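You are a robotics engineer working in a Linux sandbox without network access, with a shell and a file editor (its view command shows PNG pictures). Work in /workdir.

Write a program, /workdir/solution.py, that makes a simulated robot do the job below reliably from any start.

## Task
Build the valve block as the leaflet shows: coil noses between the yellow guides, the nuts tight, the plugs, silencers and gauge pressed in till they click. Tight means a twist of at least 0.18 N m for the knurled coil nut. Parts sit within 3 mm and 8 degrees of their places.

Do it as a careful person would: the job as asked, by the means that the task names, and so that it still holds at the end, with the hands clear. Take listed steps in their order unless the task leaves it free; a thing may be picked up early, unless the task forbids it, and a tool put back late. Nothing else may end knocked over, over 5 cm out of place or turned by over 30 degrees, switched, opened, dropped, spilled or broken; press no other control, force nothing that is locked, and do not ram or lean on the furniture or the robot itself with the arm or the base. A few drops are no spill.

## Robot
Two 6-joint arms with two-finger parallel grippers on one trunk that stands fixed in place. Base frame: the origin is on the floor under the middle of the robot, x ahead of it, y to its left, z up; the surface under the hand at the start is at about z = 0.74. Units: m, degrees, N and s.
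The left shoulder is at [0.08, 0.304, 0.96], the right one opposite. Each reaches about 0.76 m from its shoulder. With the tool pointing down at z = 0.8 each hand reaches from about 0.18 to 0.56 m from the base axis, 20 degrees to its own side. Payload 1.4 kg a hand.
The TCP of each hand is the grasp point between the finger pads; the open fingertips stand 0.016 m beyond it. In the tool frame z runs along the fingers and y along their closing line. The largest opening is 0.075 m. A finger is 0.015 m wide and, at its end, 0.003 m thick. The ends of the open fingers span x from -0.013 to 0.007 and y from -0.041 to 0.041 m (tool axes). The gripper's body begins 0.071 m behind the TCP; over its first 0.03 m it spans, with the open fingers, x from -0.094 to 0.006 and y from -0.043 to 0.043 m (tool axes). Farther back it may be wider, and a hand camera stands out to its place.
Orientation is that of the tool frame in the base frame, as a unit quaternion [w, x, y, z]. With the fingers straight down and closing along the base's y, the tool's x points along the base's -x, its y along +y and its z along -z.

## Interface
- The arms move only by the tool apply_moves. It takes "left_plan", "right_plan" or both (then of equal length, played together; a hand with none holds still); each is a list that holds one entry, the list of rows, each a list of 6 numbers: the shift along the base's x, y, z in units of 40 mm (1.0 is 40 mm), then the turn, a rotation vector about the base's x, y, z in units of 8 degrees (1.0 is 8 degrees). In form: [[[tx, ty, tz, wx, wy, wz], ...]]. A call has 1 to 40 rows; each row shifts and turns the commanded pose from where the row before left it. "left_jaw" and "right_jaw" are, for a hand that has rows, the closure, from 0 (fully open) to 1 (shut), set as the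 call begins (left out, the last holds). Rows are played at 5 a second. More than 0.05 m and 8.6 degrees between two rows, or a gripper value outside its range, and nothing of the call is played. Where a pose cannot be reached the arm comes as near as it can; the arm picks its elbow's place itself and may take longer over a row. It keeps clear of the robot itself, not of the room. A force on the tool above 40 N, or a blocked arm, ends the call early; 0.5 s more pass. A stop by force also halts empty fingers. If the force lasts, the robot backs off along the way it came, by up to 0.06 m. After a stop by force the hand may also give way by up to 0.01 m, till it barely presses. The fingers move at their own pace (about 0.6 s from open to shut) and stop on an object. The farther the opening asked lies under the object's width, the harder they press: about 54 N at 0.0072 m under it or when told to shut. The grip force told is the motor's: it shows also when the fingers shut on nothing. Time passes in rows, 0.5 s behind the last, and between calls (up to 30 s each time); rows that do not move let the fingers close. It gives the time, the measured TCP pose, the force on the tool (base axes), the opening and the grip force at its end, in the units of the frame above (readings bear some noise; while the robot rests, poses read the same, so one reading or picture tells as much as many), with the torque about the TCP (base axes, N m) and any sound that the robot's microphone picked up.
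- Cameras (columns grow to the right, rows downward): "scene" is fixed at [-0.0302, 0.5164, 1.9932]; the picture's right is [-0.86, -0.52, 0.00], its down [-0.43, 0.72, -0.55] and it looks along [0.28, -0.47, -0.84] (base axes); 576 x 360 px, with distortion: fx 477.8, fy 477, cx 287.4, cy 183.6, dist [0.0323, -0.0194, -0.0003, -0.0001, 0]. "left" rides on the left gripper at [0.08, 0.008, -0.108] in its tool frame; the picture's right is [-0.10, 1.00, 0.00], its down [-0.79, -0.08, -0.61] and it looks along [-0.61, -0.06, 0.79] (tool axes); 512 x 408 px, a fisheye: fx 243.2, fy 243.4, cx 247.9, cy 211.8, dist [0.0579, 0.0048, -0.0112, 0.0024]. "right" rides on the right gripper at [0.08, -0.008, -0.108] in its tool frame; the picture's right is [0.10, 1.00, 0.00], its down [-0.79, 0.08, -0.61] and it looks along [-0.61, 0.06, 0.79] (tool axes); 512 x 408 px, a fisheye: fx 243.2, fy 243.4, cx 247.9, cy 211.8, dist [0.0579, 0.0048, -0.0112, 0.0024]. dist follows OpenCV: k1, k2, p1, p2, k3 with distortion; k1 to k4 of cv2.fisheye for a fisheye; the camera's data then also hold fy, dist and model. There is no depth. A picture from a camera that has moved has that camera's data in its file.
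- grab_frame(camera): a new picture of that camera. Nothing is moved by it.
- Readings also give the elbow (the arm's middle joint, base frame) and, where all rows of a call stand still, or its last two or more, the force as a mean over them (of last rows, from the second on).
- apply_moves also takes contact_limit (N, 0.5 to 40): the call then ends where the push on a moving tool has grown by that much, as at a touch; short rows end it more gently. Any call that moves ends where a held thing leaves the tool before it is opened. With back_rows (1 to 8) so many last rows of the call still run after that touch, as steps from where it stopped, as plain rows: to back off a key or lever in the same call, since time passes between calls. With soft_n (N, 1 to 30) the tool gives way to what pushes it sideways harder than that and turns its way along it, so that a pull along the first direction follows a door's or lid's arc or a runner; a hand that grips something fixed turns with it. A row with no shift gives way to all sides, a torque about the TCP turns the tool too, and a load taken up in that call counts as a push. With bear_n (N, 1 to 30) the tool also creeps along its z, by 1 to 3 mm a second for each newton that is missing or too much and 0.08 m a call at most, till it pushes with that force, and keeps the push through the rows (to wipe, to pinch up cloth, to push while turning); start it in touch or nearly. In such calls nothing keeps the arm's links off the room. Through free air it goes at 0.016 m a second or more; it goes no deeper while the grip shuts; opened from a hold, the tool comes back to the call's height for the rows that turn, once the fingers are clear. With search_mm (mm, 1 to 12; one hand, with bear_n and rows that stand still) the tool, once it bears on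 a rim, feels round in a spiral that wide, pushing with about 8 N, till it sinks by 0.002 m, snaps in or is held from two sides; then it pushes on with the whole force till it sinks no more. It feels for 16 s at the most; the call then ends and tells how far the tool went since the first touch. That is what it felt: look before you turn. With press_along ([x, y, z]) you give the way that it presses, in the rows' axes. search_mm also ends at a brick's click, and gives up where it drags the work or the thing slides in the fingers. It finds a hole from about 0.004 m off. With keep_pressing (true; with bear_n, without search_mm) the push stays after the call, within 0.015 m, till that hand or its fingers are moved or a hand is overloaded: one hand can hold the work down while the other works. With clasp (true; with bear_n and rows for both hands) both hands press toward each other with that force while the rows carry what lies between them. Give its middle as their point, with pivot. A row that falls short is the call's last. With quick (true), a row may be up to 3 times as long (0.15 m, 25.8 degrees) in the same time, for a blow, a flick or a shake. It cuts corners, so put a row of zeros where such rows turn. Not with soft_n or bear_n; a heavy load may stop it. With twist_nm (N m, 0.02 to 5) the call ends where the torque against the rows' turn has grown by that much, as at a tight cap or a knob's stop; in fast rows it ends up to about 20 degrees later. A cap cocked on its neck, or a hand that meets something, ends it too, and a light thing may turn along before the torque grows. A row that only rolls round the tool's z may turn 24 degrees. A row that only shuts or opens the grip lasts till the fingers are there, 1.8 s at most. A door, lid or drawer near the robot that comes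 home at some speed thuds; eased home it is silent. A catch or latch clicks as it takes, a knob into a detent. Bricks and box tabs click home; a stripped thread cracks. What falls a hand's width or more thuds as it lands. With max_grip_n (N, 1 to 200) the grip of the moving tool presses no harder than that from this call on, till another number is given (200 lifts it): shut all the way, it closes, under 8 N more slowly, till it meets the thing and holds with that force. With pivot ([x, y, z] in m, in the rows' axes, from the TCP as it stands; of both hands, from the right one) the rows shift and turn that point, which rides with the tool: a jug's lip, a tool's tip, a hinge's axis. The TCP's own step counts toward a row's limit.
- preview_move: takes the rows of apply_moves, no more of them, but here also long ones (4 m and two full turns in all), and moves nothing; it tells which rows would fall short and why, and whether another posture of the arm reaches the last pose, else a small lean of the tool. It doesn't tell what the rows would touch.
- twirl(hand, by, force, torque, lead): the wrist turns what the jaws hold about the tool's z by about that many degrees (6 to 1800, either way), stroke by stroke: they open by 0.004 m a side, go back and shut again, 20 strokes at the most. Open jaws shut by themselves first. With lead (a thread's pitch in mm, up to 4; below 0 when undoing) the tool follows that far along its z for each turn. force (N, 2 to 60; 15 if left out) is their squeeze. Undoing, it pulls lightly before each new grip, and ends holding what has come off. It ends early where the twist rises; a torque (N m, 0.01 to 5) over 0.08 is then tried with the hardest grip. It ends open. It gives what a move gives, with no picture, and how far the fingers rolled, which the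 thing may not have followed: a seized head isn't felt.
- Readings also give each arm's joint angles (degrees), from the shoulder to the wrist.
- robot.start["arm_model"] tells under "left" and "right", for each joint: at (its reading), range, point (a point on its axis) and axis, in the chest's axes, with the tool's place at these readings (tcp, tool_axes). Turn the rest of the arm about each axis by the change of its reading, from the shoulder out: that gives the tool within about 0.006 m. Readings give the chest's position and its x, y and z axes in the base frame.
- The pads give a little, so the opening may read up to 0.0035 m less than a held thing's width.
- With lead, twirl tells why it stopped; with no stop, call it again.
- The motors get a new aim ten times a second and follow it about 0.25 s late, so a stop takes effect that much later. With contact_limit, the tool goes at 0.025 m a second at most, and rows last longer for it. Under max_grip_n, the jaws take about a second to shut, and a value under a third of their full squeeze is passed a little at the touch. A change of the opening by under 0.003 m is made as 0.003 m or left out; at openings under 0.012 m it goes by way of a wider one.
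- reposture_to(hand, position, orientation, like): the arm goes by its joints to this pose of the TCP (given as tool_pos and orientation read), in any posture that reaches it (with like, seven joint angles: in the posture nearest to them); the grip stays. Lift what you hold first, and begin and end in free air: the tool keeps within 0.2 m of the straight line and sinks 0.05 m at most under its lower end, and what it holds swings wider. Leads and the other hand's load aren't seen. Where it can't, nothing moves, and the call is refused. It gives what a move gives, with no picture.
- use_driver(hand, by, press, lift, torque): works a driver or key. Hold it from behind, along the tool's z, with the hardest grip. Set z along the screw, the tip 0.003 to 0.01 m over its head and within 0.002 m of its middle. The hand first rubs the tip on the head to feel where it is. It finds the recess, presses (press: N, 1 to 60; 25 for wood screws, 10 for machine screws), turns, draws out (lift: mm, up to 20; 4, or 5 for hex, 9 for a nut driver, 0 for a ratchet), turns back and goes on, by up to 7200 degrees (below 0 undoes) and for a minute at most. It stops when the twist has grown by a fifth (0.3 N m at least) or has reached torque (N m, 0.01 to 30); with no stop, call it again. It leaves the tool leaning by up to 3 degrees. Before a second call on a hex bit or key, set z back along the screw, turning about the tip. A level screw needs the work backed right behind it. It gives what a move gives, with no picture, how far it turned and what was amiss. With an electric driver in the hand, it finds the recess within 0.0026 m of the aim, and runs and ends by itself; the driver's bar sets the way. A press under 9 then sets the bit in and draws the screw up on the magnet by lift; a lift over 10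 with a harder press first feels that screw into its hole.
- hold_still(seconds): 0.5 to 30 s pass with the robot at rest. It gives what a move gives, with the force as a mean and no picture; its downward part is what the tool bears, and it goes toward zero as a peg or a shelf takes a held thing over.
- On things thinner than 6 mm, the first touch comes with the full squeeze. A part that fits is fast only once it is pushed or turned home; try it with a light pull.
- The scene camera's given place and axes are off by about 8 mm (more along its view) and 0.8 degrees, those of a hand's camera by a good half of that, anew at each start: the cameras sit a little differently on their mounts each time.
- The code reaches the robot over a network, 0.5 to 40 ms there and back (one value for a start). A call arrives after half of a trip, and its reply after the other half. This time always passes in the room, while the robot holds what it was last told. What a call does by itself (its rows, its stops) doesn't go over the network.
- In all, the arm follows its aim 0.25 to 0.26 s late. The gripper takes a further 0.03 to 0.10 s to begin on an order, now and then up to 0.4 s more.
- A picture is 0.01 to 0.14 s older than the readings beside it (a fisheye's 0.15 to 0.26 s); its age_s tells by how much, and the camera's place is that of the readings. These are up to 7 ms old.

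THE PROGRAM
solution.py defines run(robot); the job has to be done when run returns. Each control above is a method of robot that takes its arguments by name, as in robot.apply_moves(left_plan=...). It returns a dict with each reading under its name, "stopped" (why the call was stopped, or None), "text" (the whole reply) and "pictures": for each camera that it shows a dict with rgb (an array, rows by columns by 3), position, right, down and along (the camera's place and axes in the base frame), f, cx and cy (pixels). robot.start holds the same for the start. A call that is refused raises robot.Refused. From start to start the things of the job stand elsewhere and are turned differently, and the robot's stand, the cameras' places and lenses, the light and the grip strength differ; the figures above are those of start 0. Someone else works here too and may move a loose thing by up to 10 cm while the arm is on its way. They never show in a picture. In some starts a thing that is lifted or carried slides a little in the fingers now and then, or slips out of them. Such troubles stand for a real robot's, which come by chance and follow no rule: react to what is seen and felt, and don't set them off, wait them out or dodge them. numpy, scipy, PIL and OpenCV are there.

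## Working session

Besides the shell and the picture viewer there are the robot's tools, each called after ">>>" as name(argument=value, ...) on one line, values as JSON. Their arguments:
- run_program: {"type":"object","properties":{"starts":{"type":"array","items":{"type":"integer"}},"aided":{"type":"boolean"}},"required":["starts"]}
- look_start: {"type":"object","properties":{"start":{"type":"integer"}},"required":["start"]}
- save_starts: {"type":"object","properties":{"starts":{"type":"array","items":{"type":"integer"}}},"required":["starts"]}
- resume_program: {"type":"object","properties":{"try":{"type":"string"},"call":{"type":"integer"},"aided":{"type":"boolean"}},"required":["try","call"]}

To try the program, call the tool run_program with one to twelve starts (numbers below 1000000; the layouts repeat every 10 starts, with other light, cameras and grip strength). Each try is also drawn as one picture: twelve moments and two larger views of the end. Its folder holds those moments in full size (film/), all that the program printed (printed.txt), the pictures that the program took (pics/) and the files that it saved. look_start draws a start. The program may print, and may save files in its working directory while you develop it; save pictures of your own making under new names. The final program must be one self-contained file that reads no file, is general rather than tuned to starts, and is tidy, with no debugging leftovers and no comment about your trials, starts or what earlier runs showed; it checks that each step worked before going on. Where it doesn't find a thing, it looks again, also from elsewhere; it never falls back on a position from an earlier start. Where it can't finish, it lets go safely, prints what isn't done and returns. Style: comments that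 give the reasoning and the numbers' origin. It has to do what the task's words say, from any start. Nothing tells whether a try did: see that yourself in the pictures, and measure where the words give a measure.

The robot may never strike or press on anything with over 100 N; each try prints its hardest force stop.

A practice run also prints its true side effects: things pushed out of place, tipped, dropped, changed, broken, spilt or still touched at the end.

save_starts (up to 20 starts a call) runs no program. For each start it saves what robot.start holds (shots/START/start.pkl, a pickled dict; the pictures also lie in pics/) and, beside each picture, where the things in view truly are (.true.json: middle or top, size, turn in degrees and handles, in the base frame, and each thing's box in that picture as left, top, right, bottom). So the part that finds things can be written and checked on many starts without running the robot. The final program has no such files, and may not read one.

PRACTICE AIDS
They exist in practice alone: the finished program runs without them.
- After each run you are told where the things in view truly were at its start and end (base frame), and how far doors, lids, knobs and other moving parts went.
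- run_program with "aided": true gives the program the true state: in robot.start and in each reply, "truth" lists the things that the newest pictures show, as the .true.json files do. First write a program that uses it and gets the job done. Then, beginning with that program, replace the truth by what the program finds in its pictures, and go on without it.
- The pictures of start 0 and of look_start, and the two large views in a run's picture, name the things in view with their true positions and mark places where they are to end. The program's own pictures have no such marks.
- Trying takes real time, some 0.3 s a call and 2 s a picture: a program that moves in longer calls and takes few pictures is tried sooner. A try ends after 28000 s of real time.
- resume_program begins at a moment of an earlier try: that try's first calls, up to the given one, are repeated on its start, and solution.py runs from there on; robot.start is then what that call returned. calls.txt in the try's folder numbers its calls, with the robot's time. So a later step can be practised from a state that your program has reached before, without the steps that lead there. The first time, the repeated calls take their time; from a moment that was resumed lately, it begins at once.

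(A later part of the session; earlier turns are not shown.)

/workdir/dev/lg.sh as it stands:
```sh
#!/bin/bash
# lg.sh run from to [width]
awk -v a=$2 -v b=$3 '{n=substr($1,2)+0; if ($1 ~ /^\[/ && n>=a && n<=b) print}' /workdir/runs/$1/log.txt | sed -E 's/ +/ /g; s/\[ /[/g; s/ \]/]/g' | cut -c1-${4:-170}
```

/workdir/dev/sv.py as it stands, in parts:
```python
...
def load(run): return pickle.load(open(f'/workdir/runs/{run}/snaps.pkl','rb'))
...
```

```bash
cd /workdir; cat dev/x9.py dev/t36.py; sed -n 600,625p runs/013_start17/calls.txt | cut -c1-250
```

```text
import pickle
def run(robot):
    rng=np.random.default_rng(1); out=[]
    for side in('left','right'):
        arm=Arm(robot,side); home=arm.q; n=0
        while n<22:
            p=np.array([rng.uniform(330,620),-arm.mirror*rng.uniform(-120,330),rng.uniform(880,900)])
            az=np.arctan2(*(p-arm.shoulder)[1::-1])+rng.uniform(-50,50)*DEG
            q=joints_for(arm.shoulder,pose(p,hand_down(az,rng.uniform(-10,55)*DEG)))
            if np.minimum(q-JOINT_LOW,JOINT_HIGH-q).min()<3*DEG or (n%2 and q[2]>60*DEG): continue
            n+=1
            sg=rng.choice([-1,1],6)
            for k,s in enumerate((1,-1)):
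                a=q+s*sg*2*DEG; path=[*(joint_line(arm.aim,a) if k==0 else [a]),a,a,*between(a,q,4)[1:],q]
                arm.play(path); out.append((side,n,s*sg,arm.aim,arm.q,arm.force))
            if n%3==0:
                for _ in range(2): arm.play([arm.q]); out.append((side,n,0*sg,arm.aim,arm.q,arm.force))
        arm.play(joint_line(arm.aim,joints_for(arm.shoulder,pose((250,-arm.mirror*400,980),hand_down(0,0.2)))))
    pickle.dump(out,open('out.pkl','wb'))
from lib import *
for s in(17,11,14):
    O=pickle.load(open(f'../runs/014_start{s}/out.pkl','rb'))
    for side in SH:
        R=[o for o in O if o[0]==side and o[2].any()]; lag=np.array([o[3]-o[4] for o in R])/DEG; sg=-np.array([o[2] for o in R]); Q=np.array([o[4] for o in R])
        b=(lag[::2]+lag[1::2])/2; d=(lag[::2]-lag[1::2])/2*sg[::2]; q=Q[::2]
        print(s,side,'bias mean',b.mean(0),'sd',b.std(0),'\n     dead',d.mean(0),'sd',d.std(0))
        # lever arms of the hand about each joint
        tool,pts,ax=forward(SH[side],q); J=jacobian(pts,ax,tool[:,:3,3]-60*tool[:,:3,2])[:,2]
        for j in(1,2,3):
            A=np.c_[np.ones(len(q)),J[:,j]/100]; c=np.linalg.lstsq(A,b[:,j],rcond=None)[0]; c2=np.linalg.lstsq(A,d[:,j],rcond=None)[0]; print('      j',j+1,'bias~',c,'res',(b[:,j]-A@c).std().round(2),'dead~',c2,end=';')
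        print()
        if s==17 and side=='left':
            for i in np.argsort(J[:,1]): print(J[i,1:4].round(),(q[i]/DEG).round(),b[i],d[i])
            for k,o in enumerate(O):
                if o[0]==side and not o[2].any(): print('still',(o[4]-O[k-1][4])/DEG)
600 1180.9 s apply_moves
601 1180.9 s grab_frame
602 1182.0 s apply_moves
603 1183.0 s apply_moves
604 1183.9 s apply_moves
605 1188.4 s apply_moves
606 1189.1 s apply_moves
607 1191.0 s apply_moves
608 1191.0 s grab_frame
609 1199.5 s apply_moves
610 1199.5 s grab_frame
611 1202.2 s apply_moves
612 1202.2 s grab_frame
613 1204.6 s apply_moves
614 1204.6 s grab_frame
615 1206.1 s apply_moves
616 1207.0 s apply_moves
617 1207.9 s apply_moves
618 1208.9 s apply_moves
619 1209.6 s apply_moves
620 1211.7 s apply_moves
621 1213.3 s apply_moves
622 1214.5 s apply_moves
623 1216.5 s apply_moves
624 1217.2 s apply_moves
625 1218.9 s apply_moves
```

```bash
cd /workdir/dev; python3 t36.py | cut -c1-220
```

```text
17 left bias mean [-0.01 -0.02 -0.16  0.01 -0.04  0.07] sd [0.07 0.11 0.28 0.24 0.13 0.15] 
     dead [0.14 0.42 0.06 0.11 0.27 0.25] sd [0.04 0.15 0.25 0.2  0.1  0.1 ]
      j 2 bias~ [-0.1  -0.02] res 0.11 dead~ [0.44 0.01];      j 3 bias~ [0.17 0.12] res 0.28 dead~ [-0.09 -0.05];      j 4 bias~ [-0.01 -0.05] res 0.24 dead~ [ 0.04 -0.18];
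[-576. -337.  -86.] [-30.  65.  33.  41.   8.  -9.] [-0.06  0.14 -0.57  0.26 -0.02  0.12] [ 0.13  0.24 -0.4   0.41  0.26  0.45]
[-557. -345.  -95.] [-37.  54.  59.  23.  24. -22.] [-0.08 -0.03 -0.02 -0.24  0.01  0.35] [ 0.15  0.57  0.01 -0.11  0.19  0.19]
[-550. -317.  -66.] [-49.  62.  38.  48.  31. -39.] [-0.09 -0.06  0.13 -0.14  0.13 -0.06] [0.17 0.48 0.15 0.38 0.12 0.29]
[-546. -329.  -79.] [-45.  55.  57.  30.  39. -38.] [ 0.03 -0.12 -0.01 -0.29  0.03  0.25] [0.09 0.53 0.17 0.22 0.2  0.41]
[-541. -319.  -67.] [-27.  57.  45.  46. -31.  40.] [ 0.02  0.15 -0.73  0.55 -0.11  0.19] [0.19 0.36 0.06 0.17 0.3  0.15]
[-539. -343. -104.] [-36.  48.  74.  10. -28.  22.] [-0.02 -0.19  0.15 -0.07  0.07  0.13] [0.14 0.65 0.34 0.31 0.31 0.44]
[-528. -314.  -62.] [-38.  54.  52.  44. -33.  42.] [ 0.08 -0.01 -0.25  0.05 -0.19  0.03] [ 0.14  0.31 -0.26 -0.18  0.28  0.2 ]
[-500. -276.  -25.] [-18.  58.  40.  63.  13. -33.] [-0.03 -0.04  0.15 -0.12 -0.04 -0.11] [ 0.11  0.15 -0.1   0.09  0.28  0.3 ]
[-500. -291.  -38.] [-20.  52.  52.  50.   1.  -3.] [-0.04 -0.02 -0.58  0.32 -0.06  0.05] [0.21 0.46 0.01 0.21 0.42 0.15]
[-493. -269.  -17.] [-1. 58. 41. 62. -4. 12.] [ 0.03  0.14 -0.1  -0.16 -0.11 -0.16] [ 0.09  0.46 -0.14  0.01  0.32  0.25]
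[-487. -314.  -67.] [ -4.  41.  74.  31.  12. -16.] [ 0.08 -0.12  0.1  -0.23 -0.36  0.24] [0.13 0.55 0.12 0.14 0.28 0.18]
[-483. -246.    1.] [-0. 64. 29. 77. -9. 37.] [-0.02  0.02  0.1  -0.28 -0.06  0.08] [ 0.05  0.32  0.71 -0.38  0.44  0.32]
[-479. -277.  -25.] [-14.  50.  51.  62. -18.  46.] [-0.04 -0.11 -0.31  0.15 -0.08  0.24] [0.19 0.37 0.08 0.07 0.18 0.22]
[-472. -282.  -30.] [-18.  46.  58.  54.   7. -18.] [-0.08  0.14 -0.37  0.22  0.04 -0.09] [0.15 0.5  0.22 0.13 0.04 0.14]
[-467. -309.  -66.] [-22.  37.  83.  27. -23.  31.] [ 0.    0.19 -0.67  0.48  0.12  0.16] [0.09 0.55 0.44 0.51 0.15 0.31]
[-453. -229.   20.] [-36.  58.  37.  78.  -0.   3.] [ 0.04 -0.27  0.29 -0.34 -0.02 -0.  ] [ 0.16  0.09 -0.01  0.03  0.23  0.19]
[-404. -288.  -52.] [-43.  26.  99.  27.  14. -24.] [ 0.1  -0.11 -0.11 -0.17 -0.18  0.  ] [0.06 0.44 0.33 0.05 0.46 0.14]
[-391. -241.    7.] [  3.  35.  80.  58.   7. -43.] [-0.1  -0.11  0.05  0.04  0.07 -0.05] [ 0.18  0.47 -0.09  0.03  0.3   0.12]
[-378. -220.   30.] [-51.  37.  75.  68.  -0.  43.] [ 0.08 -0.07 -0.22  0.14 -0.18  0.24] [ 0.18  0.2  -0.25  0.23  0.24  0.15]
[-351. -242.   -1.] [-35.  24.  96.  46.   3. -13.] [ 0.08  0.   -0.15 -0.07 -0.16  0.18] [ 0.16  0.64 -0.21 -0.2   0.27  0.35]
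[-335. -197.   48.] [-39.  31.  85.  65.  -0.   2.] [ 0.    0.01 -0.25  0.06  0.02  0.04] [0.17 0.51 0.07 0.11 0.15 0.22]
[-307. -298.  -74.] [-27.   2. 129.  12. -17.  21.] [-0.15 -0.01 -0.19 -0.02  0.25 -0.24] [0.19 0.38 0.13 0.24 0.4  0.28]
still [ 0.05 -0.28  0.45 -0.28  0.03  0.07]
still [-0.04  0.21 -0.32  0.23 -0.05 -0.05]
still [ 0.05 -0.25  0.8  -0.48 -0.18  0.13]
still [-0.07 -0.01  0.51 -0.35  0.1  -0.06]
still [ 0.13 -0.12  0.21 -0.31  0.07  0.02]
still [-0.03  0.11 -0.07  0.22  0.04 -0.04]
still [ 0.09 -0.06  0.17 -0.32 -0.03  0.01]
still [ 0.09 -0.12  0.21 -0.08  0.06  0.02]
still [ 0.04 -0.01 -0.16  0.04 -0.05  0.05]
still [ 0.02 -0.01 -0.01  0.06  0.03 -0.03]
still [-0.29 -0.06  0.46 -0.34  0.12  0.  ]
still [ 0.1  -0.07  0.09 -0.03 -0.02 -0.04]
still [-0.22 -0.08  0.08 -0.25  0.04 -0.08]
still [ 0.08  0.06 -0.02  0.09 -0.08  0.06]
17 right bias mean [ 0.01 -0.09 -0.06  0.04 -0.06  0.06] sd [0.07 0.16 0.23 0.17 0.11 0.09] 
     dead [0.14 0.48 0.04 0.16 0.3  0.17] sd [0.05 0.28 0.56 0.35 0.12 0.06]
      j 2 bias~ [-0.28 -0.04] res 0.15 dead~ [-0.26 -0.17];      j 3 bias~ [0.29 0.14] res 0.23 dead~ [-0.28 -0.13];      j 4 bias~ [ 0.03 -0.14] res 0.16 dead~ [0.17 0.09];
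11 left bias mean [ 0.03 -0.06 -0.1   0.02 -0.01  0.02] sd [0.06 0.19 0.37 0.27 0.11 0.11] 
     dead [0.13 0.41 0.07 0.14 0.31 0.23] sd [0.05 0.23 0.36 0.28 0.1  0.1 ]
      j 2 bias~ [-0.01  0.01] res 0.19 dead~ [-0.06 -0.1 ];      j 3 bias~ [-0.22 -0.04] res 0.37 dead~ [-0.08 -0.05];      j 4 bias~ [0.03 0.02] res 0.27 dead~ [0.15 0.03];
11 right bias mean [ 0.02 -0.18  0.25 -0.14 -0.03 -0.01] sd [0.1  0.4  0.84 0.52 0.13 0.14] 
     dead [0.13 0.37 0.08 0.1  0.3  0.22] sd [0.05 0.18 0.29 0.17 0.07 0.11]
      j 2 bias~ [-0.28 -0.02] res 0.4 dead~ [ 0.09 -0.06];      j 3 bias~ [0.92 0.26] res 0.83 dead~ [1.08 0.39];      j 4 bias~ [-0.16 -0.24] res 0.51 dead~ [0.11 0.14];
14 left bias mean [ 0.03 -0.02 -0.19  0.07 -0.03  0.07] sd [0.07 0.38 0.62 0.37 0.1  0.1 ] 
     dead [ 0.14  0.32 -0.14  0.27  0.31  0.24] sd [0.08 0.49 0.9  0.55 0.13 0.11]
      j 2 bias~ [-0.19 -0.04] res 0.38 dead~ [0.81 0.1 ];      j 3 bias~ [-0.66 -0.16] res 0.61 dead~ [-0.76 -0.22];      j 4 bias~ [0.1  0.09] res 0.37 dead~ [0.35 0.22];
14 right bias mean [ 0.02 -0.23  0.34 -0.3  -0.05  0.12] sd [0.06 0.27 0.51 0.29 0.11 0.1 ] 
     dead [ 0.15  0.41 -0.07  0.1   0.25  0.16] sd [0.07 0.26 0.43 0.27 0.12 0.09]
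      j 2 bias~ [0.44 0.15] res 0.24 dead~ [ 0.31 -0.02];      j 3 bias~ [0.64 0.11] res 0.51 dead~ [-0.63 -0.22];      j 4 bias~ [-0.31 -0.08] res 0.29 dead~ [0.1 0.1];
```

```bash
cd /workdir; dev/lg.sh 013_start10 184 198 200; grep -nE "hunt|TROUBLE|take " runs/013_start10/log.txt | sed -n 4,40p | cut -c1-140; dev/lg.sh 013_start10 352 380 200
```

```text
[184 442] look so0.71/198 ma0.46/26 seen 2 sh0.73 tool [485. 64.2 843.2] ERR [0. 1.3 0.1] tilt 0 
[185 445] play r 9 tool [480.7 62.1 795.1] F [0.9 0.9 -0.4] w 36.7
[186 445] look nu0.64/75 nu0.73/79 ma1.00/7 so0.68/161 seen 2 sh0.64 tool [482.7 61. 794.8] ERR [1.5 -0.4 0.2] tilt 0 
[187 447] play r 6 tool [482.1 60.7 768.8] F [-1.4 -1.6 0.3] w 36.7
[188 447] look nu0.56/77 nu0.77/65 so0.70/155 seen 2 sh0.56 tool [482.8 60.4 769.1] ERR [2. -0.6 0.3] tilt 0 
[189 448] play r 2 tool [483.8 63.6 773.3] F [-2.2 -1.7 0.8] w 36.7
[190 449] play r 2 tool [483.6 62.8 769.6] F [-1.1 -1.4 0.7] w 36.7
[191 450] play r 1 tool [483.9 62.9 769.9] F [-0.4 -1.4 0.1] w 24.7
[192 452] play r 8 tool [481.9 59.9 786.1] F [0.4 0.5 -1.6] w 24.5
[192 452] insert right [393. -179. 833.]
[192 452] carry_to right [393. -179. 833.] 23.8 90
[193 454] TEXT apply_moves stopped in row 4 (right hand): the held thing left the tool; the commanded pose is now the measured one
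[194 455] TROUBLE the part slipped out of the fingers
[194 455] recover
[195 456] play r 1 tool [481.2 12.3 803.9] F [0.4 0.5 0.9] w 11.1
[196 458] play r 6 tool [480.2 11.8 828.4] F [0.5 0.5 -0.5] w 11.1
[196 458] fit_part nut [393. -179. 833.]
[196 458] fetch nut [393. -179. 833.]
[196 458] take right nut w25.6 tilt25 [467. 121. 750.]
[197 464] play r 13 tool [461.8 119.6 836.7] F [4.4 6.1 0.1] w 37.1
[198 464] look so0.68/225 ma0.86/28 seen 1 sh0.71 tool [461.6 119.2 835.9] ERR [2. 0.6 0.1] tilt 0 
115:[84 171] take right nut w25.6 tilt-10 [509.  27. 750.]
236:[182 432] take right nut w25.6 tilt25 [487.  70. 750.]
250:[194 455] TROUBLE the part slipped out of the fingers
256:[196 458] take right nut w25.6 tilt25 [467. 121. 750.]
370:[286 693] hunt nut
374:[288 699] take right nut w25.6 tilt-5 [490.  40. 750.]
377:[290 705] hunt nut
381:[292 712] take right nut w25.6 tilt-5 [490.  40. 750.]
479:[375 966] TROUBLE the nut does not go in
493:[381 980] take right nut w25.6 tilt0 [289. -60. 740.]
496:[383 983] hunt nut
500:[385 987] TROUBLE no grip brings a nut to its place
506:[387 994] TROUBLE no grip brings a nut to its place
512:[389 999] TROUBLE no grip brings a nut to its place
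518:[391 1004] TROUBLE no grip brings a nut to its place
524:[393 1008] TROUBLE no grip brings a nut to its place
525:[393 1008] TROUBLE a step failed again and again
[354 908] play r 87 foot [-2.9 3.2 9.5] lean [0.7 0.3] yaw -0.0 F [1.2 1.2 -0.2] w 24.5
[355 908] look fi0.82/129 ma0.81/1051 seen 0 sh0.40 foot [-2.8 2.9 9.5] lean [0.6 0.3] yaw 0.0 ERR [-2.4 2. -5.] tilt 94 TRUE [-0.3 1. 14.5] yaw -136 grip [1.6 0. 18.8]
[356 909] play r 2 foot [-3.1 3.2 12.4] lean [0.2 0.3] yaw 0.0 F [1. 1.3 -0.4] w 24.5
[356 909] press [502. -155. 858.] 4
[357 912] play r 12 foot [-1.9 3.9 8.] lean [0.4 -0.2] yaw 0.0 F [-2.9 -0.8 2.] w 24.5
[357 912] start_nut right
[358 915] play r 14 foot [1. 4.5 9.9] lean [-0.6 -0.1] yaw -0.0 F [-4.4 -1.2 -1.1] w 24.3
[359 917] play r 7 foot [14.3 7.4 17.5] lean [-3.8 -0.8] yaw -0.0 F [-1.8 -1.5 -1.2] w 24.3
[360 918] play r 2 foot [20.6 11.1 17.4] lean [-5. -1.2] yaw 0.0 F [-11. -4.6 -1.9] w 24.3
[360 918] PULL False 7.7 foot [20.6 11.1 17.4] lean [-5. -1.2] yaw 0.0
[363 941] play r 105 foot [-0.4 2.5 10.5] lean [0.9 -0.2] yaw -0.0 F [8.3 4.5 -0.8] w 24.3
[364 941] look fi0.76/139 ma0.82/1046 seen 1 sh0.44 foot [-0.3 1.9 10.6] lean [1.1 -0.4] yaw -0.0 ERR [-1.7 2.1 -3.9] tilt 94 TRUE [1.6 -0.3 14.5] yaw -137 grip [1.9 0.1 18.4]
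[365 942] play r 2 foot [1.7 -5. 11.3] lean [0.2 0.] yaw 0.0 F [4.3 2.6 -0.5] w 24.3
[366 943] play r 2 foot [1.5 -3.9 10.9] lean [0.3 -0.1] yaw 0.0 F [0.9 0.7 -1.4] w 24.3
[367 944] play r 2 foot [2. -3.6 11.7] lean [-0. 0.3] yaw -0.0 F [0.3 -0.7 -1.3] w 24.3
[368 945] play r 2 foot [4. -3.4 13.9] lean [-0.2 0.2] yaw -0.0 F [-0.1 -0.7 -1.7] w 24.3
[368 945] press [508. -160. 858.] 4
[369 948] play r 13 foot [2.3 -3. 8.7] lean [0.4 0.1] yaw 0.0 F [-0.3 -0.4 2.4] w 24.3
[369 948] feel_in 8 4
[370 958] TEXT apply_moves the right tool went since the first touch: [-0.0012, -0.0088, -0.0091] | stopped in row 3 (right hand): it sank and bears again, or is held from two sides; the commanded pos
[371 959] press [508. -169. 850.] 4
[372 961] play r 10 foot [2.1 -12.1 -0.5] lean [-6.5 0.2] yaw -0.0 F [-1.3 0.2 2.6] w 24.3
[372 961] start_nut right
[373 963] play r 8 foot [0.7 -13.1 1.3] lean [-4.8 4.3] yaw -0.0 F [-2.8 -1.2 -0.5] w 24.3
[374 965] play r 7 foot [5. -15.5 9.] lean [-6.1 5.1] yaw 0.0 F [1. 1.1 0.3] w 24.3
[375 966] play r 2 foot [3.4 -15.4 6.7] lean [-5.8 5.1] yaw 0.0 F [0.2 0.1 0.] w 24.3
[375 966] PULL False 7.5 foot [3.4 -15.4 6.7] lean [-5.8 5.1] yaw 0.0
[375 966] TROUBLE the nut does not go in
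[375 966] recover
[376 969] play r 10 foot [2.1 -15.7 44.1] lean [-5.2 5.3] yaw -0.0 F [-0.2 0. -2.7] w 24.3
[376 969] set_down right [290. -60. 740.]
[376 969] carry_to right [290. -60. 740.] 20
[377 973] play r 19 tool [288.3 -58.5 777.8] F [-1. -0.8 0.6] w 24.3
[378 973] look so0.98/43 ma0.57/49 seen 1 sh0.45 tool [289.3 -58.9 777.6] ERR [-0.6 5.9 -4.1] tilt 95 grip [2.1 0.1 18.]
[378 973] press [288. -57. 758.] 3
[379 977] play r 14 tool [286.4 -57.2 759.3] F [-0.8 -1.2 1.7] w 24.3
[379 977] let_go right loose
[380 978] play r 1 tool [286.6 -57.5 760.] F [-0.5 0.6 -0.4] w 36.4
```

```bash
cd /workdir; dev/lg.sh 013_start10 285 302 200; cd dev; python3 - <<'E'
from sv import *
S=load('013_start10')
for e in S:
    if e['n'] in (198,288,290,292,294,296,298,383,385):
        print(e['n'],[( [round(c*1e3) for c in t['centre']],t['tilt'],t['yaw']) for t in e['truth'] if 'nut' in t['name']])
E
python3 sv.py 013_start10 3 1 raw 198 288 290 292 296 385
```

```text
[285 693] play r 7 tool [390.9 -177.2 886.4] F [0.1 -0.7 -0.9] w 36.2
[286 693] look ma0.77/1035 seen 1 sh-1.00 tool [390.6 -177.3 886.6] ERR [0.3 0.9 7.7] tilt 0 TRUE [-0.4 -0.9 -0.5] yaw -24 
[286 693] MEASURE nut 1.7 sh 0.94 ERR [0.4 0.9 2.2] tilt 0 TRUE [-0.4 -0.9 -0.5] yaw -24
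[286 693] fit_part nut [508. -159. 832.]
[286 693] fetch nut [508. -159. 832.]
[286 693] hunt nut
[286 693] look_at 240 0
[287 699] play r 21 tool [459.6 9.9 881.2] F [0.3 -0.1 0.4] w 75.0
[288 699] look so0.70/262 ma0.82/375 seen 0 sh-1.00 tool [461.7 8.1 881.6] ERR [0.4 0.9 2.2] tilt 0 
[288 699] take right nut w25.6 tilt-5 [490. 40. 750.]
[289 705] play r 17 tool [488.6 39.9 837.8] F [3.2 2.7 0.2] w 37.1
[290 705] look so0.52/198 ma0.69/72 seen 0 sh0.60 tool [488.2 40.6 836.2] ERR [3.3 1.8 -5.] tilt 90 
[290 705] hunt nut
[290 705] look_at 240 0
[291 712] play r 17 tool [456.2 31.8 874.3] F [-0.7 -0.8 0.] w 75.0
[292 712] look so0.70/250 ma0.79/298 seen 0 sh0.44 tool [456.6 31.3 875.1] ERR [3.3 1.8 -5.] tilt 90 
[292 712] take right nut w25.6 tilt-5 [490. 40. 750.]
[293 720] play r 17 tool [491.4 40.7 840.6] F [-4.7 -2.8 -0.5] w 37.1
[294 720] look so0.54/198 ma0.63/78 seen 0 sh0.45 tool [490.7 40.6 839.8] ERR [5.1 1.1 -5.] tilt 90 
[295 723] play r 8 tool [491.1 40.1 796.6] F [1.9 1.1 -0.2] w 37.1
[296 723] look nu0.39/72 ma0.67/36 so0.56/198 seen 1 sh0.46 tool [491.5 40.7 796.6] ERR [3.1 -1.2 -5.] tilt 90 
[297 725] play r 6 tool [492.2 41.1 772.] F [-5.3 -3.6 -0.2] w 37.1
[298 725] look nu0.35/72 ma0.61/38 so0.55/178 seen 1 sh0.35 tool [493.3 41.1 772.7] ERR [3.6 -0.7 -5.1] tilt 90 
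[299 726] play r 2 tool [491.3 38. 768.9] F [8.5 4.8 0.] w 37.1
[300 727] play r 2 tool [488.3 34.4 766.1] F [7.7 4.3 0.] w 37.1
[301 728] play r 2 tool [488. 37. 768.8] F [-7.9 -5.3 2.1] w 37.1
[302 729] play r 2 tool [487.5 37.8 768.5] F [-2.7 -2.4 0.2] w 37.1
198 [([474, 123, 758], 0, -73.0), ([493, 41, 763], 90, 2.0), ([445, -166, 840], 0, -97.0)]
288 [([387, -174, 840], 0, -17.0), ([493, 41, 763], 90, 2.0), ([445, -166, 840], 0, -97.0)]
290 [([387, -174, 840], 0, -17.0), ([493, 41, 763], 90, 2.0), ([445, -166, 840], 0, -97.0)]
292 [([387, -174, 840], 0, -17.0), ([493, 41, 763], 90, 2.0), ([445, -166, 840], 0, -97.0)]
294 [([387, -174, 840], 0, -17.0), ([493, 41, 763], 90, 2.0), ([445, -166, 840], 0, -97.0)]
296 [([387, -174, 840], 0, -17.0), ([493, 41, 763], 90, 2.0), ([445, -166, 840], 0, -97.0)]
298 [([387, -174, 840], 0, -17.0), ([493, 41, 763], 90, 2.0), ([445, -166, 840], 0, -97.0)]
383 [([387, -174, 840], 0, -16.0), ([291, -56, 753], 90, -143.0), ([445, -166, 840], 0, -96.0)]
385 [([387, -174, 840], 0, -16.0), ([291, -56, 753], 90, -143.0), ([445, -166, 840], 0, -96.0)]
```

View /workdir/dev/m.png

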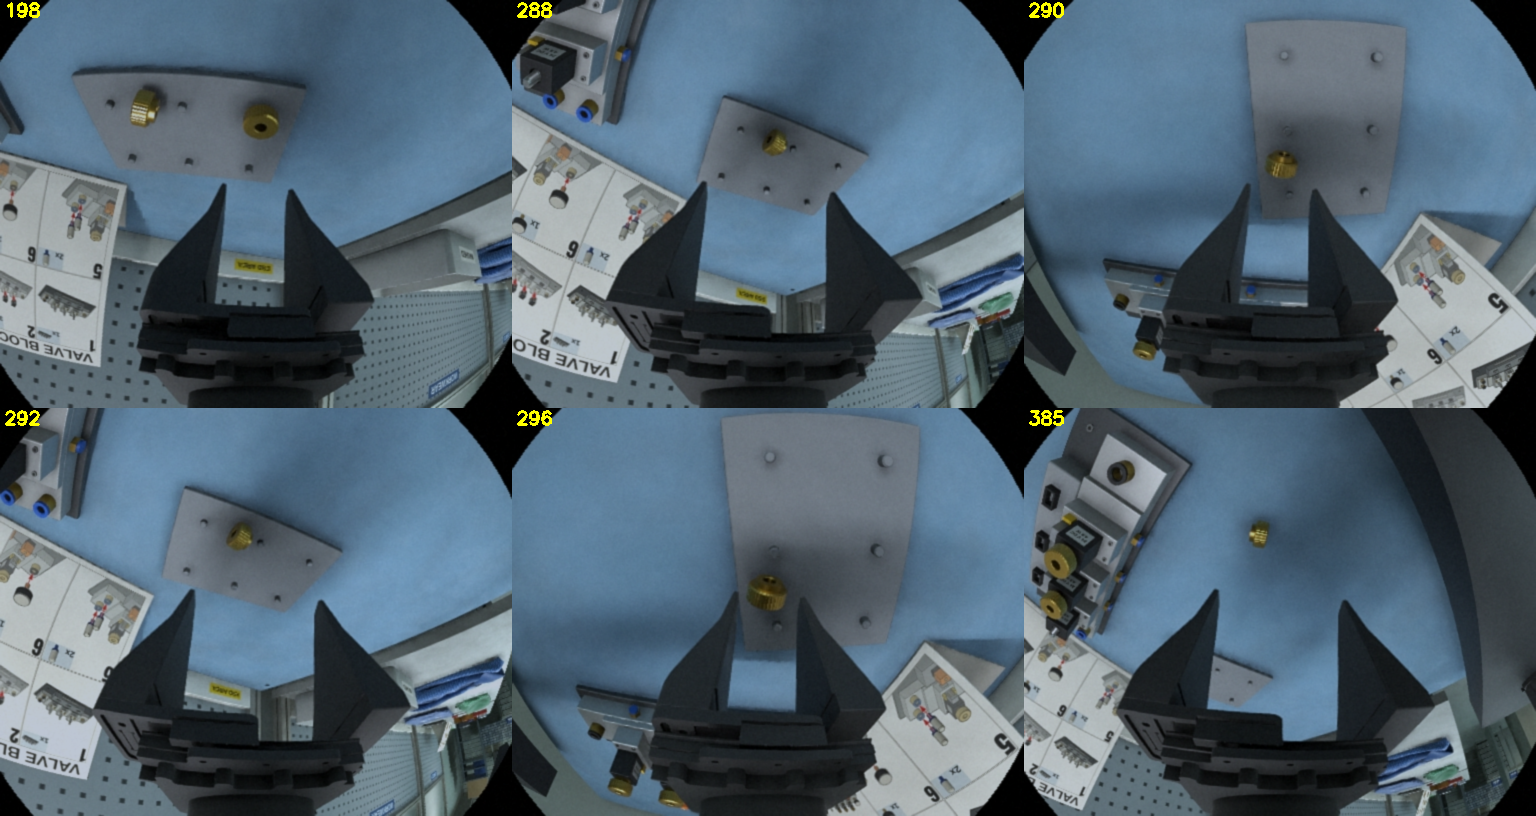

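```bash
cd /workdir; dev/lg.sh 013_start12 1 60 190
```

```text
[2 2] survey
[3 4] play l 7 tool [400.5 300.2 1005.8] F [-1.8 0.3 -0.6] w 75.0
[5 8] play r 18 tool [398.1 -299.4 1005.4] F [-1.3 -0.4 -1.] w 75.0
[7 11] play l 12 tool [420. 70.6 1006.2] F [-2.1 1.5 -1.5] w 75.0
[9 14] play l 12 tool [400.5 299.8 1003.6] F [-0.7 -0.7 0.4] w 75.0
[10 21] play r 12 tool [422. -70.1 1004.7] F [-0.4 -0.9 -0.5] w 75.0
[12 24] play r 12 tool [399.6 -300.6 1003.1] F [2.8 1.1 1.] w 75.0
[12 24] take_stock
[12 24] look_at 230 0
[12 24] park right
[13 33] play r 21 tool [216.3 -520.7 988.3] F [1.4 -1.5 1.1] w 75.0
[14 36] play l 10 tool [447.8 209.5 879.4] F [0.3 0. 0.9] w 75.0
[15 36] look ho0.53/102 ma0.74/595 seen 0 sh-1.00 tool [448.1 209.7 878.5] 
[15 36] look_at 230 0
[15 36] park left
[16 48] play l 17 tool [320.8 370.2 989.3] F [1.9 -0.3 0.7] w 75.0
[17 53] play r 22 tool [450.4 -293.2 871.5] F [-2.2 0. -0.2] w 75.0
[18 53] look ho0.32/71 ma0.83/1300 seen 0 sh-1.00 tool [448.5 -293.9 870.1] 
[18 53] build
[18 53] fit_part coil [488. -164. 803.]
[18 53] fetch coil [488. -164. 803.]
[18 53] take right coil w24 tilt50 [512. 172. 750.]
[19 78] play r 21 tool [505.9 170.6 886.2] F [-2. -3. 0.2] w 35.0
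[20 78] look so0.95/21 seen 2 sh0.47 tool [504.7 170.7 882.7] ERR [1.6 1.4 0.] tilt 0 
[21 85] play r 14 tool [503.9 170. 806.8] F [-0.3 -0.5 0.4] w 35.0
[22 85] look co0.94/119 co0.80/173 co0.80/174 so0.76/38 seen 3 sh0.95 tool [504.8 169.7 806.3] ERR [-2.7 4. -0.1] tilt 0 
[23 87] play r 7 tool [504.4 170.3 778.5] F [-0.1 -0.4 1.4] w 35.0
[24 87] look co0.67/88 co0.80/171 co0.70/171 so0.74/50 seen 3 sh0.67 tool [504.5 170.1 778.5] ERR [-2.9 3.7 0.1] tilt 0 
[25 88] play r 2 tool [502. 169.6 770.] F [-1.7 -3.3 0.7] w 35.0
[26 90] play r 2 tool [502.1 170.3 771.6] F [-1.4 -2.2 -0.2] w 35.0
[27 90] play r 2 tool [501.9 170.3 771.5] F [-2. -1.9 -1.] w 35.0
[28 91] play r 2 tool [502.2 169.7 771.5] F [-1.1 -1.3 0.2] w 35.0
[29 93] play r 1 tool [502.9 168.9 771.5] F [-1.7 -2.1 0.2] w 23.2
[30 95] play r 8 tool [500.4 165. 784.8] F [1.8 1.6 -2.] w 23.2
[30 95] insert right [488. -164. 803.]
[30 95] carry_to right [488. -164. 803.] 53.5 0
[31 100] play r 23 foot [0.4 -2.4 54.1] lean [-0.1 0.9] yaw 0.1 F [0.1 0.2 -0.5] w 23.2
[32 100] look ma0.76/1177 seen 1 sh0.85 foot [-0.5 -1.4 54.9] lean [0.2 1.3] yaw -0.0 ERR [0.1 0.9 0.6] tilt 0 TRUE [-0.6 -1.9 54.4] yaw 0 grip [13.2 -0.1 17.]
[33 102] play r 6 foot [-0.4 -1.7 43.3] lean [-0. 0.5] yaw 0.0 F [-0.5 0.1 0.2] w 23.2
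[34 102] look ma0.74/1219 seen 1 sh0.78 foot [-0.1 -1.9 43.5] lean [-0. -0.] yaw 0.1 ERR [0.5 0. 0.1] tilt 1 TRUE [-0.6 -1.9 43.4] yaw 0 grip [13.1 -0. 16.9]
[35 103] play r 2 foot [1. -0.9 43.3] lean [-0. -0.] yaw 0.1 F [-0.3 -0.4 -0.3] w 23.2
[36 104] play r 2 foot [0.1 0.2 42.3] lean [0.1 -0.1] yaw 0.0 F [0.1 -1. 2.1] w 23.2
[36 104] press [487. -168. 860.] 4
[37 107] play r 12 foot [-1. -1.8 28.3] lean [0.5 1.] yaw -0.3 F [2.1 -0.6 2.5] w 23.2
[37 107] press [487. -168. 824.] 8
[38 111] play r 18 foot [-0.2 -0.4 -0.5] lean [-0.4 0.2] yaw 0.2 F [0.8 0.2 3.4] w 23.2
[38 111] let_go right placed
[39 112] play r 1 foot [-1.7 0.8 -0.7] lean [-0.2 0.3] yaw 0.5 F [-4.3 0.4 0.] w 35.2
[40 114] play r 7 tool [484.7 -167.4 852.9] F [-1. -0.1 -0.7] w 35.2
[41 114] look ma0.72/1170 seen 0 sh-1.00 tool [484.8 -168.6 852.7] ERR [-1. 0.7 -0.1] tilt 0 TRUE [-0.7 0.1 -0.6] yaw 0 
[41 114] MEASURE coil -0.4 sh 0.68 ERR [0.5 -0.1 0.2] tilt 0 TRUE [-0.7 0.1 -0.6] yaw 0
[41 114] fit_part coil [372. -156. 803.]
[41 114] fetch coil [372. -156. 803.]
[41 114] take left coil w42.5 tilt40 [461. 283. 750.]
[41 114] park right
[42 119] play r 22 tool [220.4 -519.1 989.6] F [0.3 -0.7 0.5] w 35.2
[43 123] play l 14 tool [453.6 285.3 864.7] F [-2.2 -0.2 0.] w 52.9
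[44 123] look so0.36/155 ma0.58/461 seen 1 sh0.12 tool [454.1 282.9 863.7] ERR [-3.4 3.8 0.] tilt 0 
[44 123] TROUBLE no grip brings a coil to its place
[44 123] recover
[45 140] play l 1 tool [454.2 282.9 863.5] F [0. -0.2 -0.8] w 63.9
[46 142] play l 6 tool [452.9 282.7 889.3] F [1. -0.5 -1.] w 63.9
[46 142] fit_part coil [372. -156. 803.]
[46 142] fetch coil [372. -156. 803.]
[46 142] TROUBLE no grip brings a coil to its place
[46 142] recover
[47 156] play l 1 tool [453.2 282.9 889.7] F [0.2 0.8 0.6] w 75.0
[48 158] play l 6 tool [452.7 282.7 916.3] F [0.8 -0.6 -1.4] w 75.0
[48 158] fit_part coil [372. -156. 803.]
[48 158] fetch coil [372. -156. 803.]
[48 158] TROUBLE no grip brings a coil to its place
[48 158] recover
[49 171] play l 1 tool [453.1 283.1 916.6] F [3.9 1. 0.9] w 75.0
[50 172] play l 6 tool [453.1 282.3 942.7] F [-0.1 -0.5 -1.3] w 75.0
[50 172] fit_part coil [372. -156. 803.]
[50 172] fetch coil [372. -156. 803.]
[50 172] TROUBLE no grip brings a coil to its place
[50 172] recover
[51 186] play l 1 tool [453.6 282.5 943.1] F [7. 2.1 0.8] w 75.0
[52 188] play l 6 tool [453.8 281.6 969.2] F [-0.4 0.3 -1.1] w 75.0
[52 188] fit_part coil [372. -156. 803.]
[52 188] fetch coil [372. -156. 803.]
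[52 188] TROUBLE no grip brings a coil to its place
[52 188] recover
[53 204] play l 1 tool [454.2 280.8 970.] F [5.1 1.4 2.4] w 75.0
[54 205] play l 6 tool [455.7 279.9 997.5] F [-0.7 0.1 -1.6] w 75.0
[54 205] fit_part coil [372. -156. 803.]
[54 205] fetch coil [372. -156. 803.]
[54 205] TROUBLE no grip brings a coil to its place
[54 205] TROUBLE a step failed again and again
[54 205] withdraw
[54 205] park left
[55 222] play l 12 tool [321.6 367.3 990.8] F [1. -0.2 -0.2] w 75.0
[55 222] DONE 1
[55 222] WALL 421 {'reposture_to': array([2. , 1.8]), 'apply_moves': array([40. , 176.3]), 'grab_frame': array([13., 30.])} cpu 123.952023226
```

```bash
cd /workdir; cat dev/picks.py | head -40; ls runs/013_start12 runs/013_start12/pics | head -24; cat runs/013_start12/pics/$(ls runs/013_start12/pics | grep json | head -1) | head -c 900
```

```text
from sv import *
import sys,glob,os
HT=dict(plug=14,silencer=23,gauge=21,coil=15,nut=8)
OFF={k:np.array((0,-6.3*(k=='coil'),h),float) for k,h in HT.items()}
def true_manifold(S):
    for e in S:
        man=[t for t in e['truth'] or [] if t['name']=='valve manifold']
        if man: M=upright(*(np.array(man[0]['centre'][:2])*1e3),740,man[0]['yaw']*DEG); break
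    pts={}
    for e in S[::-1]:
        held=any(b[2]=='held' for b in e['bodies'])
        for t in e['truth'] or []:
            k=NM.get(t['name'])
            if k in('nut','plug','silencer','gauge') and not held:
                c=np.array(t['centre'])*1e3
                for i,s in enumerate(SEATS[k]):
                    if norm(carry(inverse(M),c)-s[:3,3]-OFF[k])<4: pts.setdefault((k,i),(s[:2,3],c[:2]))
    A=np.array([p for p,_ in pts.values()]+[(0,0)]); B=np.array([c for _,c in pts.values()]+[M[:2,3]])
    from scipy.optimize import least_squares
    y0=yaw_of(M)
    f=lambda x:np.r_[(carry(upright(x[0],x[1],0,x[2]),np.c_[A,0*A[:,0]])[:,:2]-B).ravel(),wrap(x[2]-y0)/DEG]
    r=least_squares(f,[*M[:2,3],y0]); return upright(r.x[0],r.x[1],740,r.x[2]),np.abs(r.fun).max(),len(pts)
def picks(run):
    S=load(run); M,res,n=true_manifold(S); out=[]; cur=None
    for i,e in enumerate(S):
        held=[b for b in e['bodies'] if b[2]=='held']
        if not held: cur=None; continue
        if cur is None: cur=dict(run=run,kind=held[0][0],pre=S[i-2:i],closed=e,hover=[],M=M); out.append(cur); continue
        C=M@inverse(e['bodies'][0][1]); p=C@held[0][1]; k=held[0][0]; c=carry(p,OFF[k])
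        T=[t for t in e['truth'] or [] if NM.get(t['name'])==k]
        if not T or e['seat'] is None or norm(held[0][1][:3,3]-e['seat'][:3,3])>70: continue
        t=min(T,key=lambda t:norm(np.array(t['centre'])*1e3-c))
        e['tc']=carry(inverse(C),np.array(t['centre'])*1e3); e['tt']=t; e['tyaw']=t['yaw']*DEG-yaw_of(C); cur['hover'].append(e)
    return [p for p in out if p['hover']]
def axes(tool):
    y=tool[:3,1]; f=unit(np.cross(y,UP)); return np.c_[f,y,UP]
if __name__=='__main__':
    P=[]
    for r in sorted(glob.glob('/workdir/runs/01[12]_*')): P+=picks(os.path.basename(r))
    pickle.dump(P,open('/workdir/dev/picks.pkl','wb'))
runs/013_start12:
calls.txt
film
film.png
log.txt
pics
printed.txt
snaps.pkl
solution.py

runs/013_start12/pics:
000_left.json
000_left.png
000_right.json
000_right.png
000_scene.json
000_scene.png
004_left.json
004_left.png
007_right.json
007_right.png
009_left.json
009_left.png
014_right.json
{"position": [0.2228, 0.3999, 1.0804], "right": [0.0967, 0.9952, 0.0167], "down": [0.7902, -0.0869, 0.6067], "along": [0.6052, -0.0455, -0.7947], "f": 243.2, "cx": 247.9, "cy": 211.8, "fy": 243.4, "dist": [0.0579, 0.0048, -0.0112, 0.0024], "model": "fisheye", "age_s": 0.172}
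```

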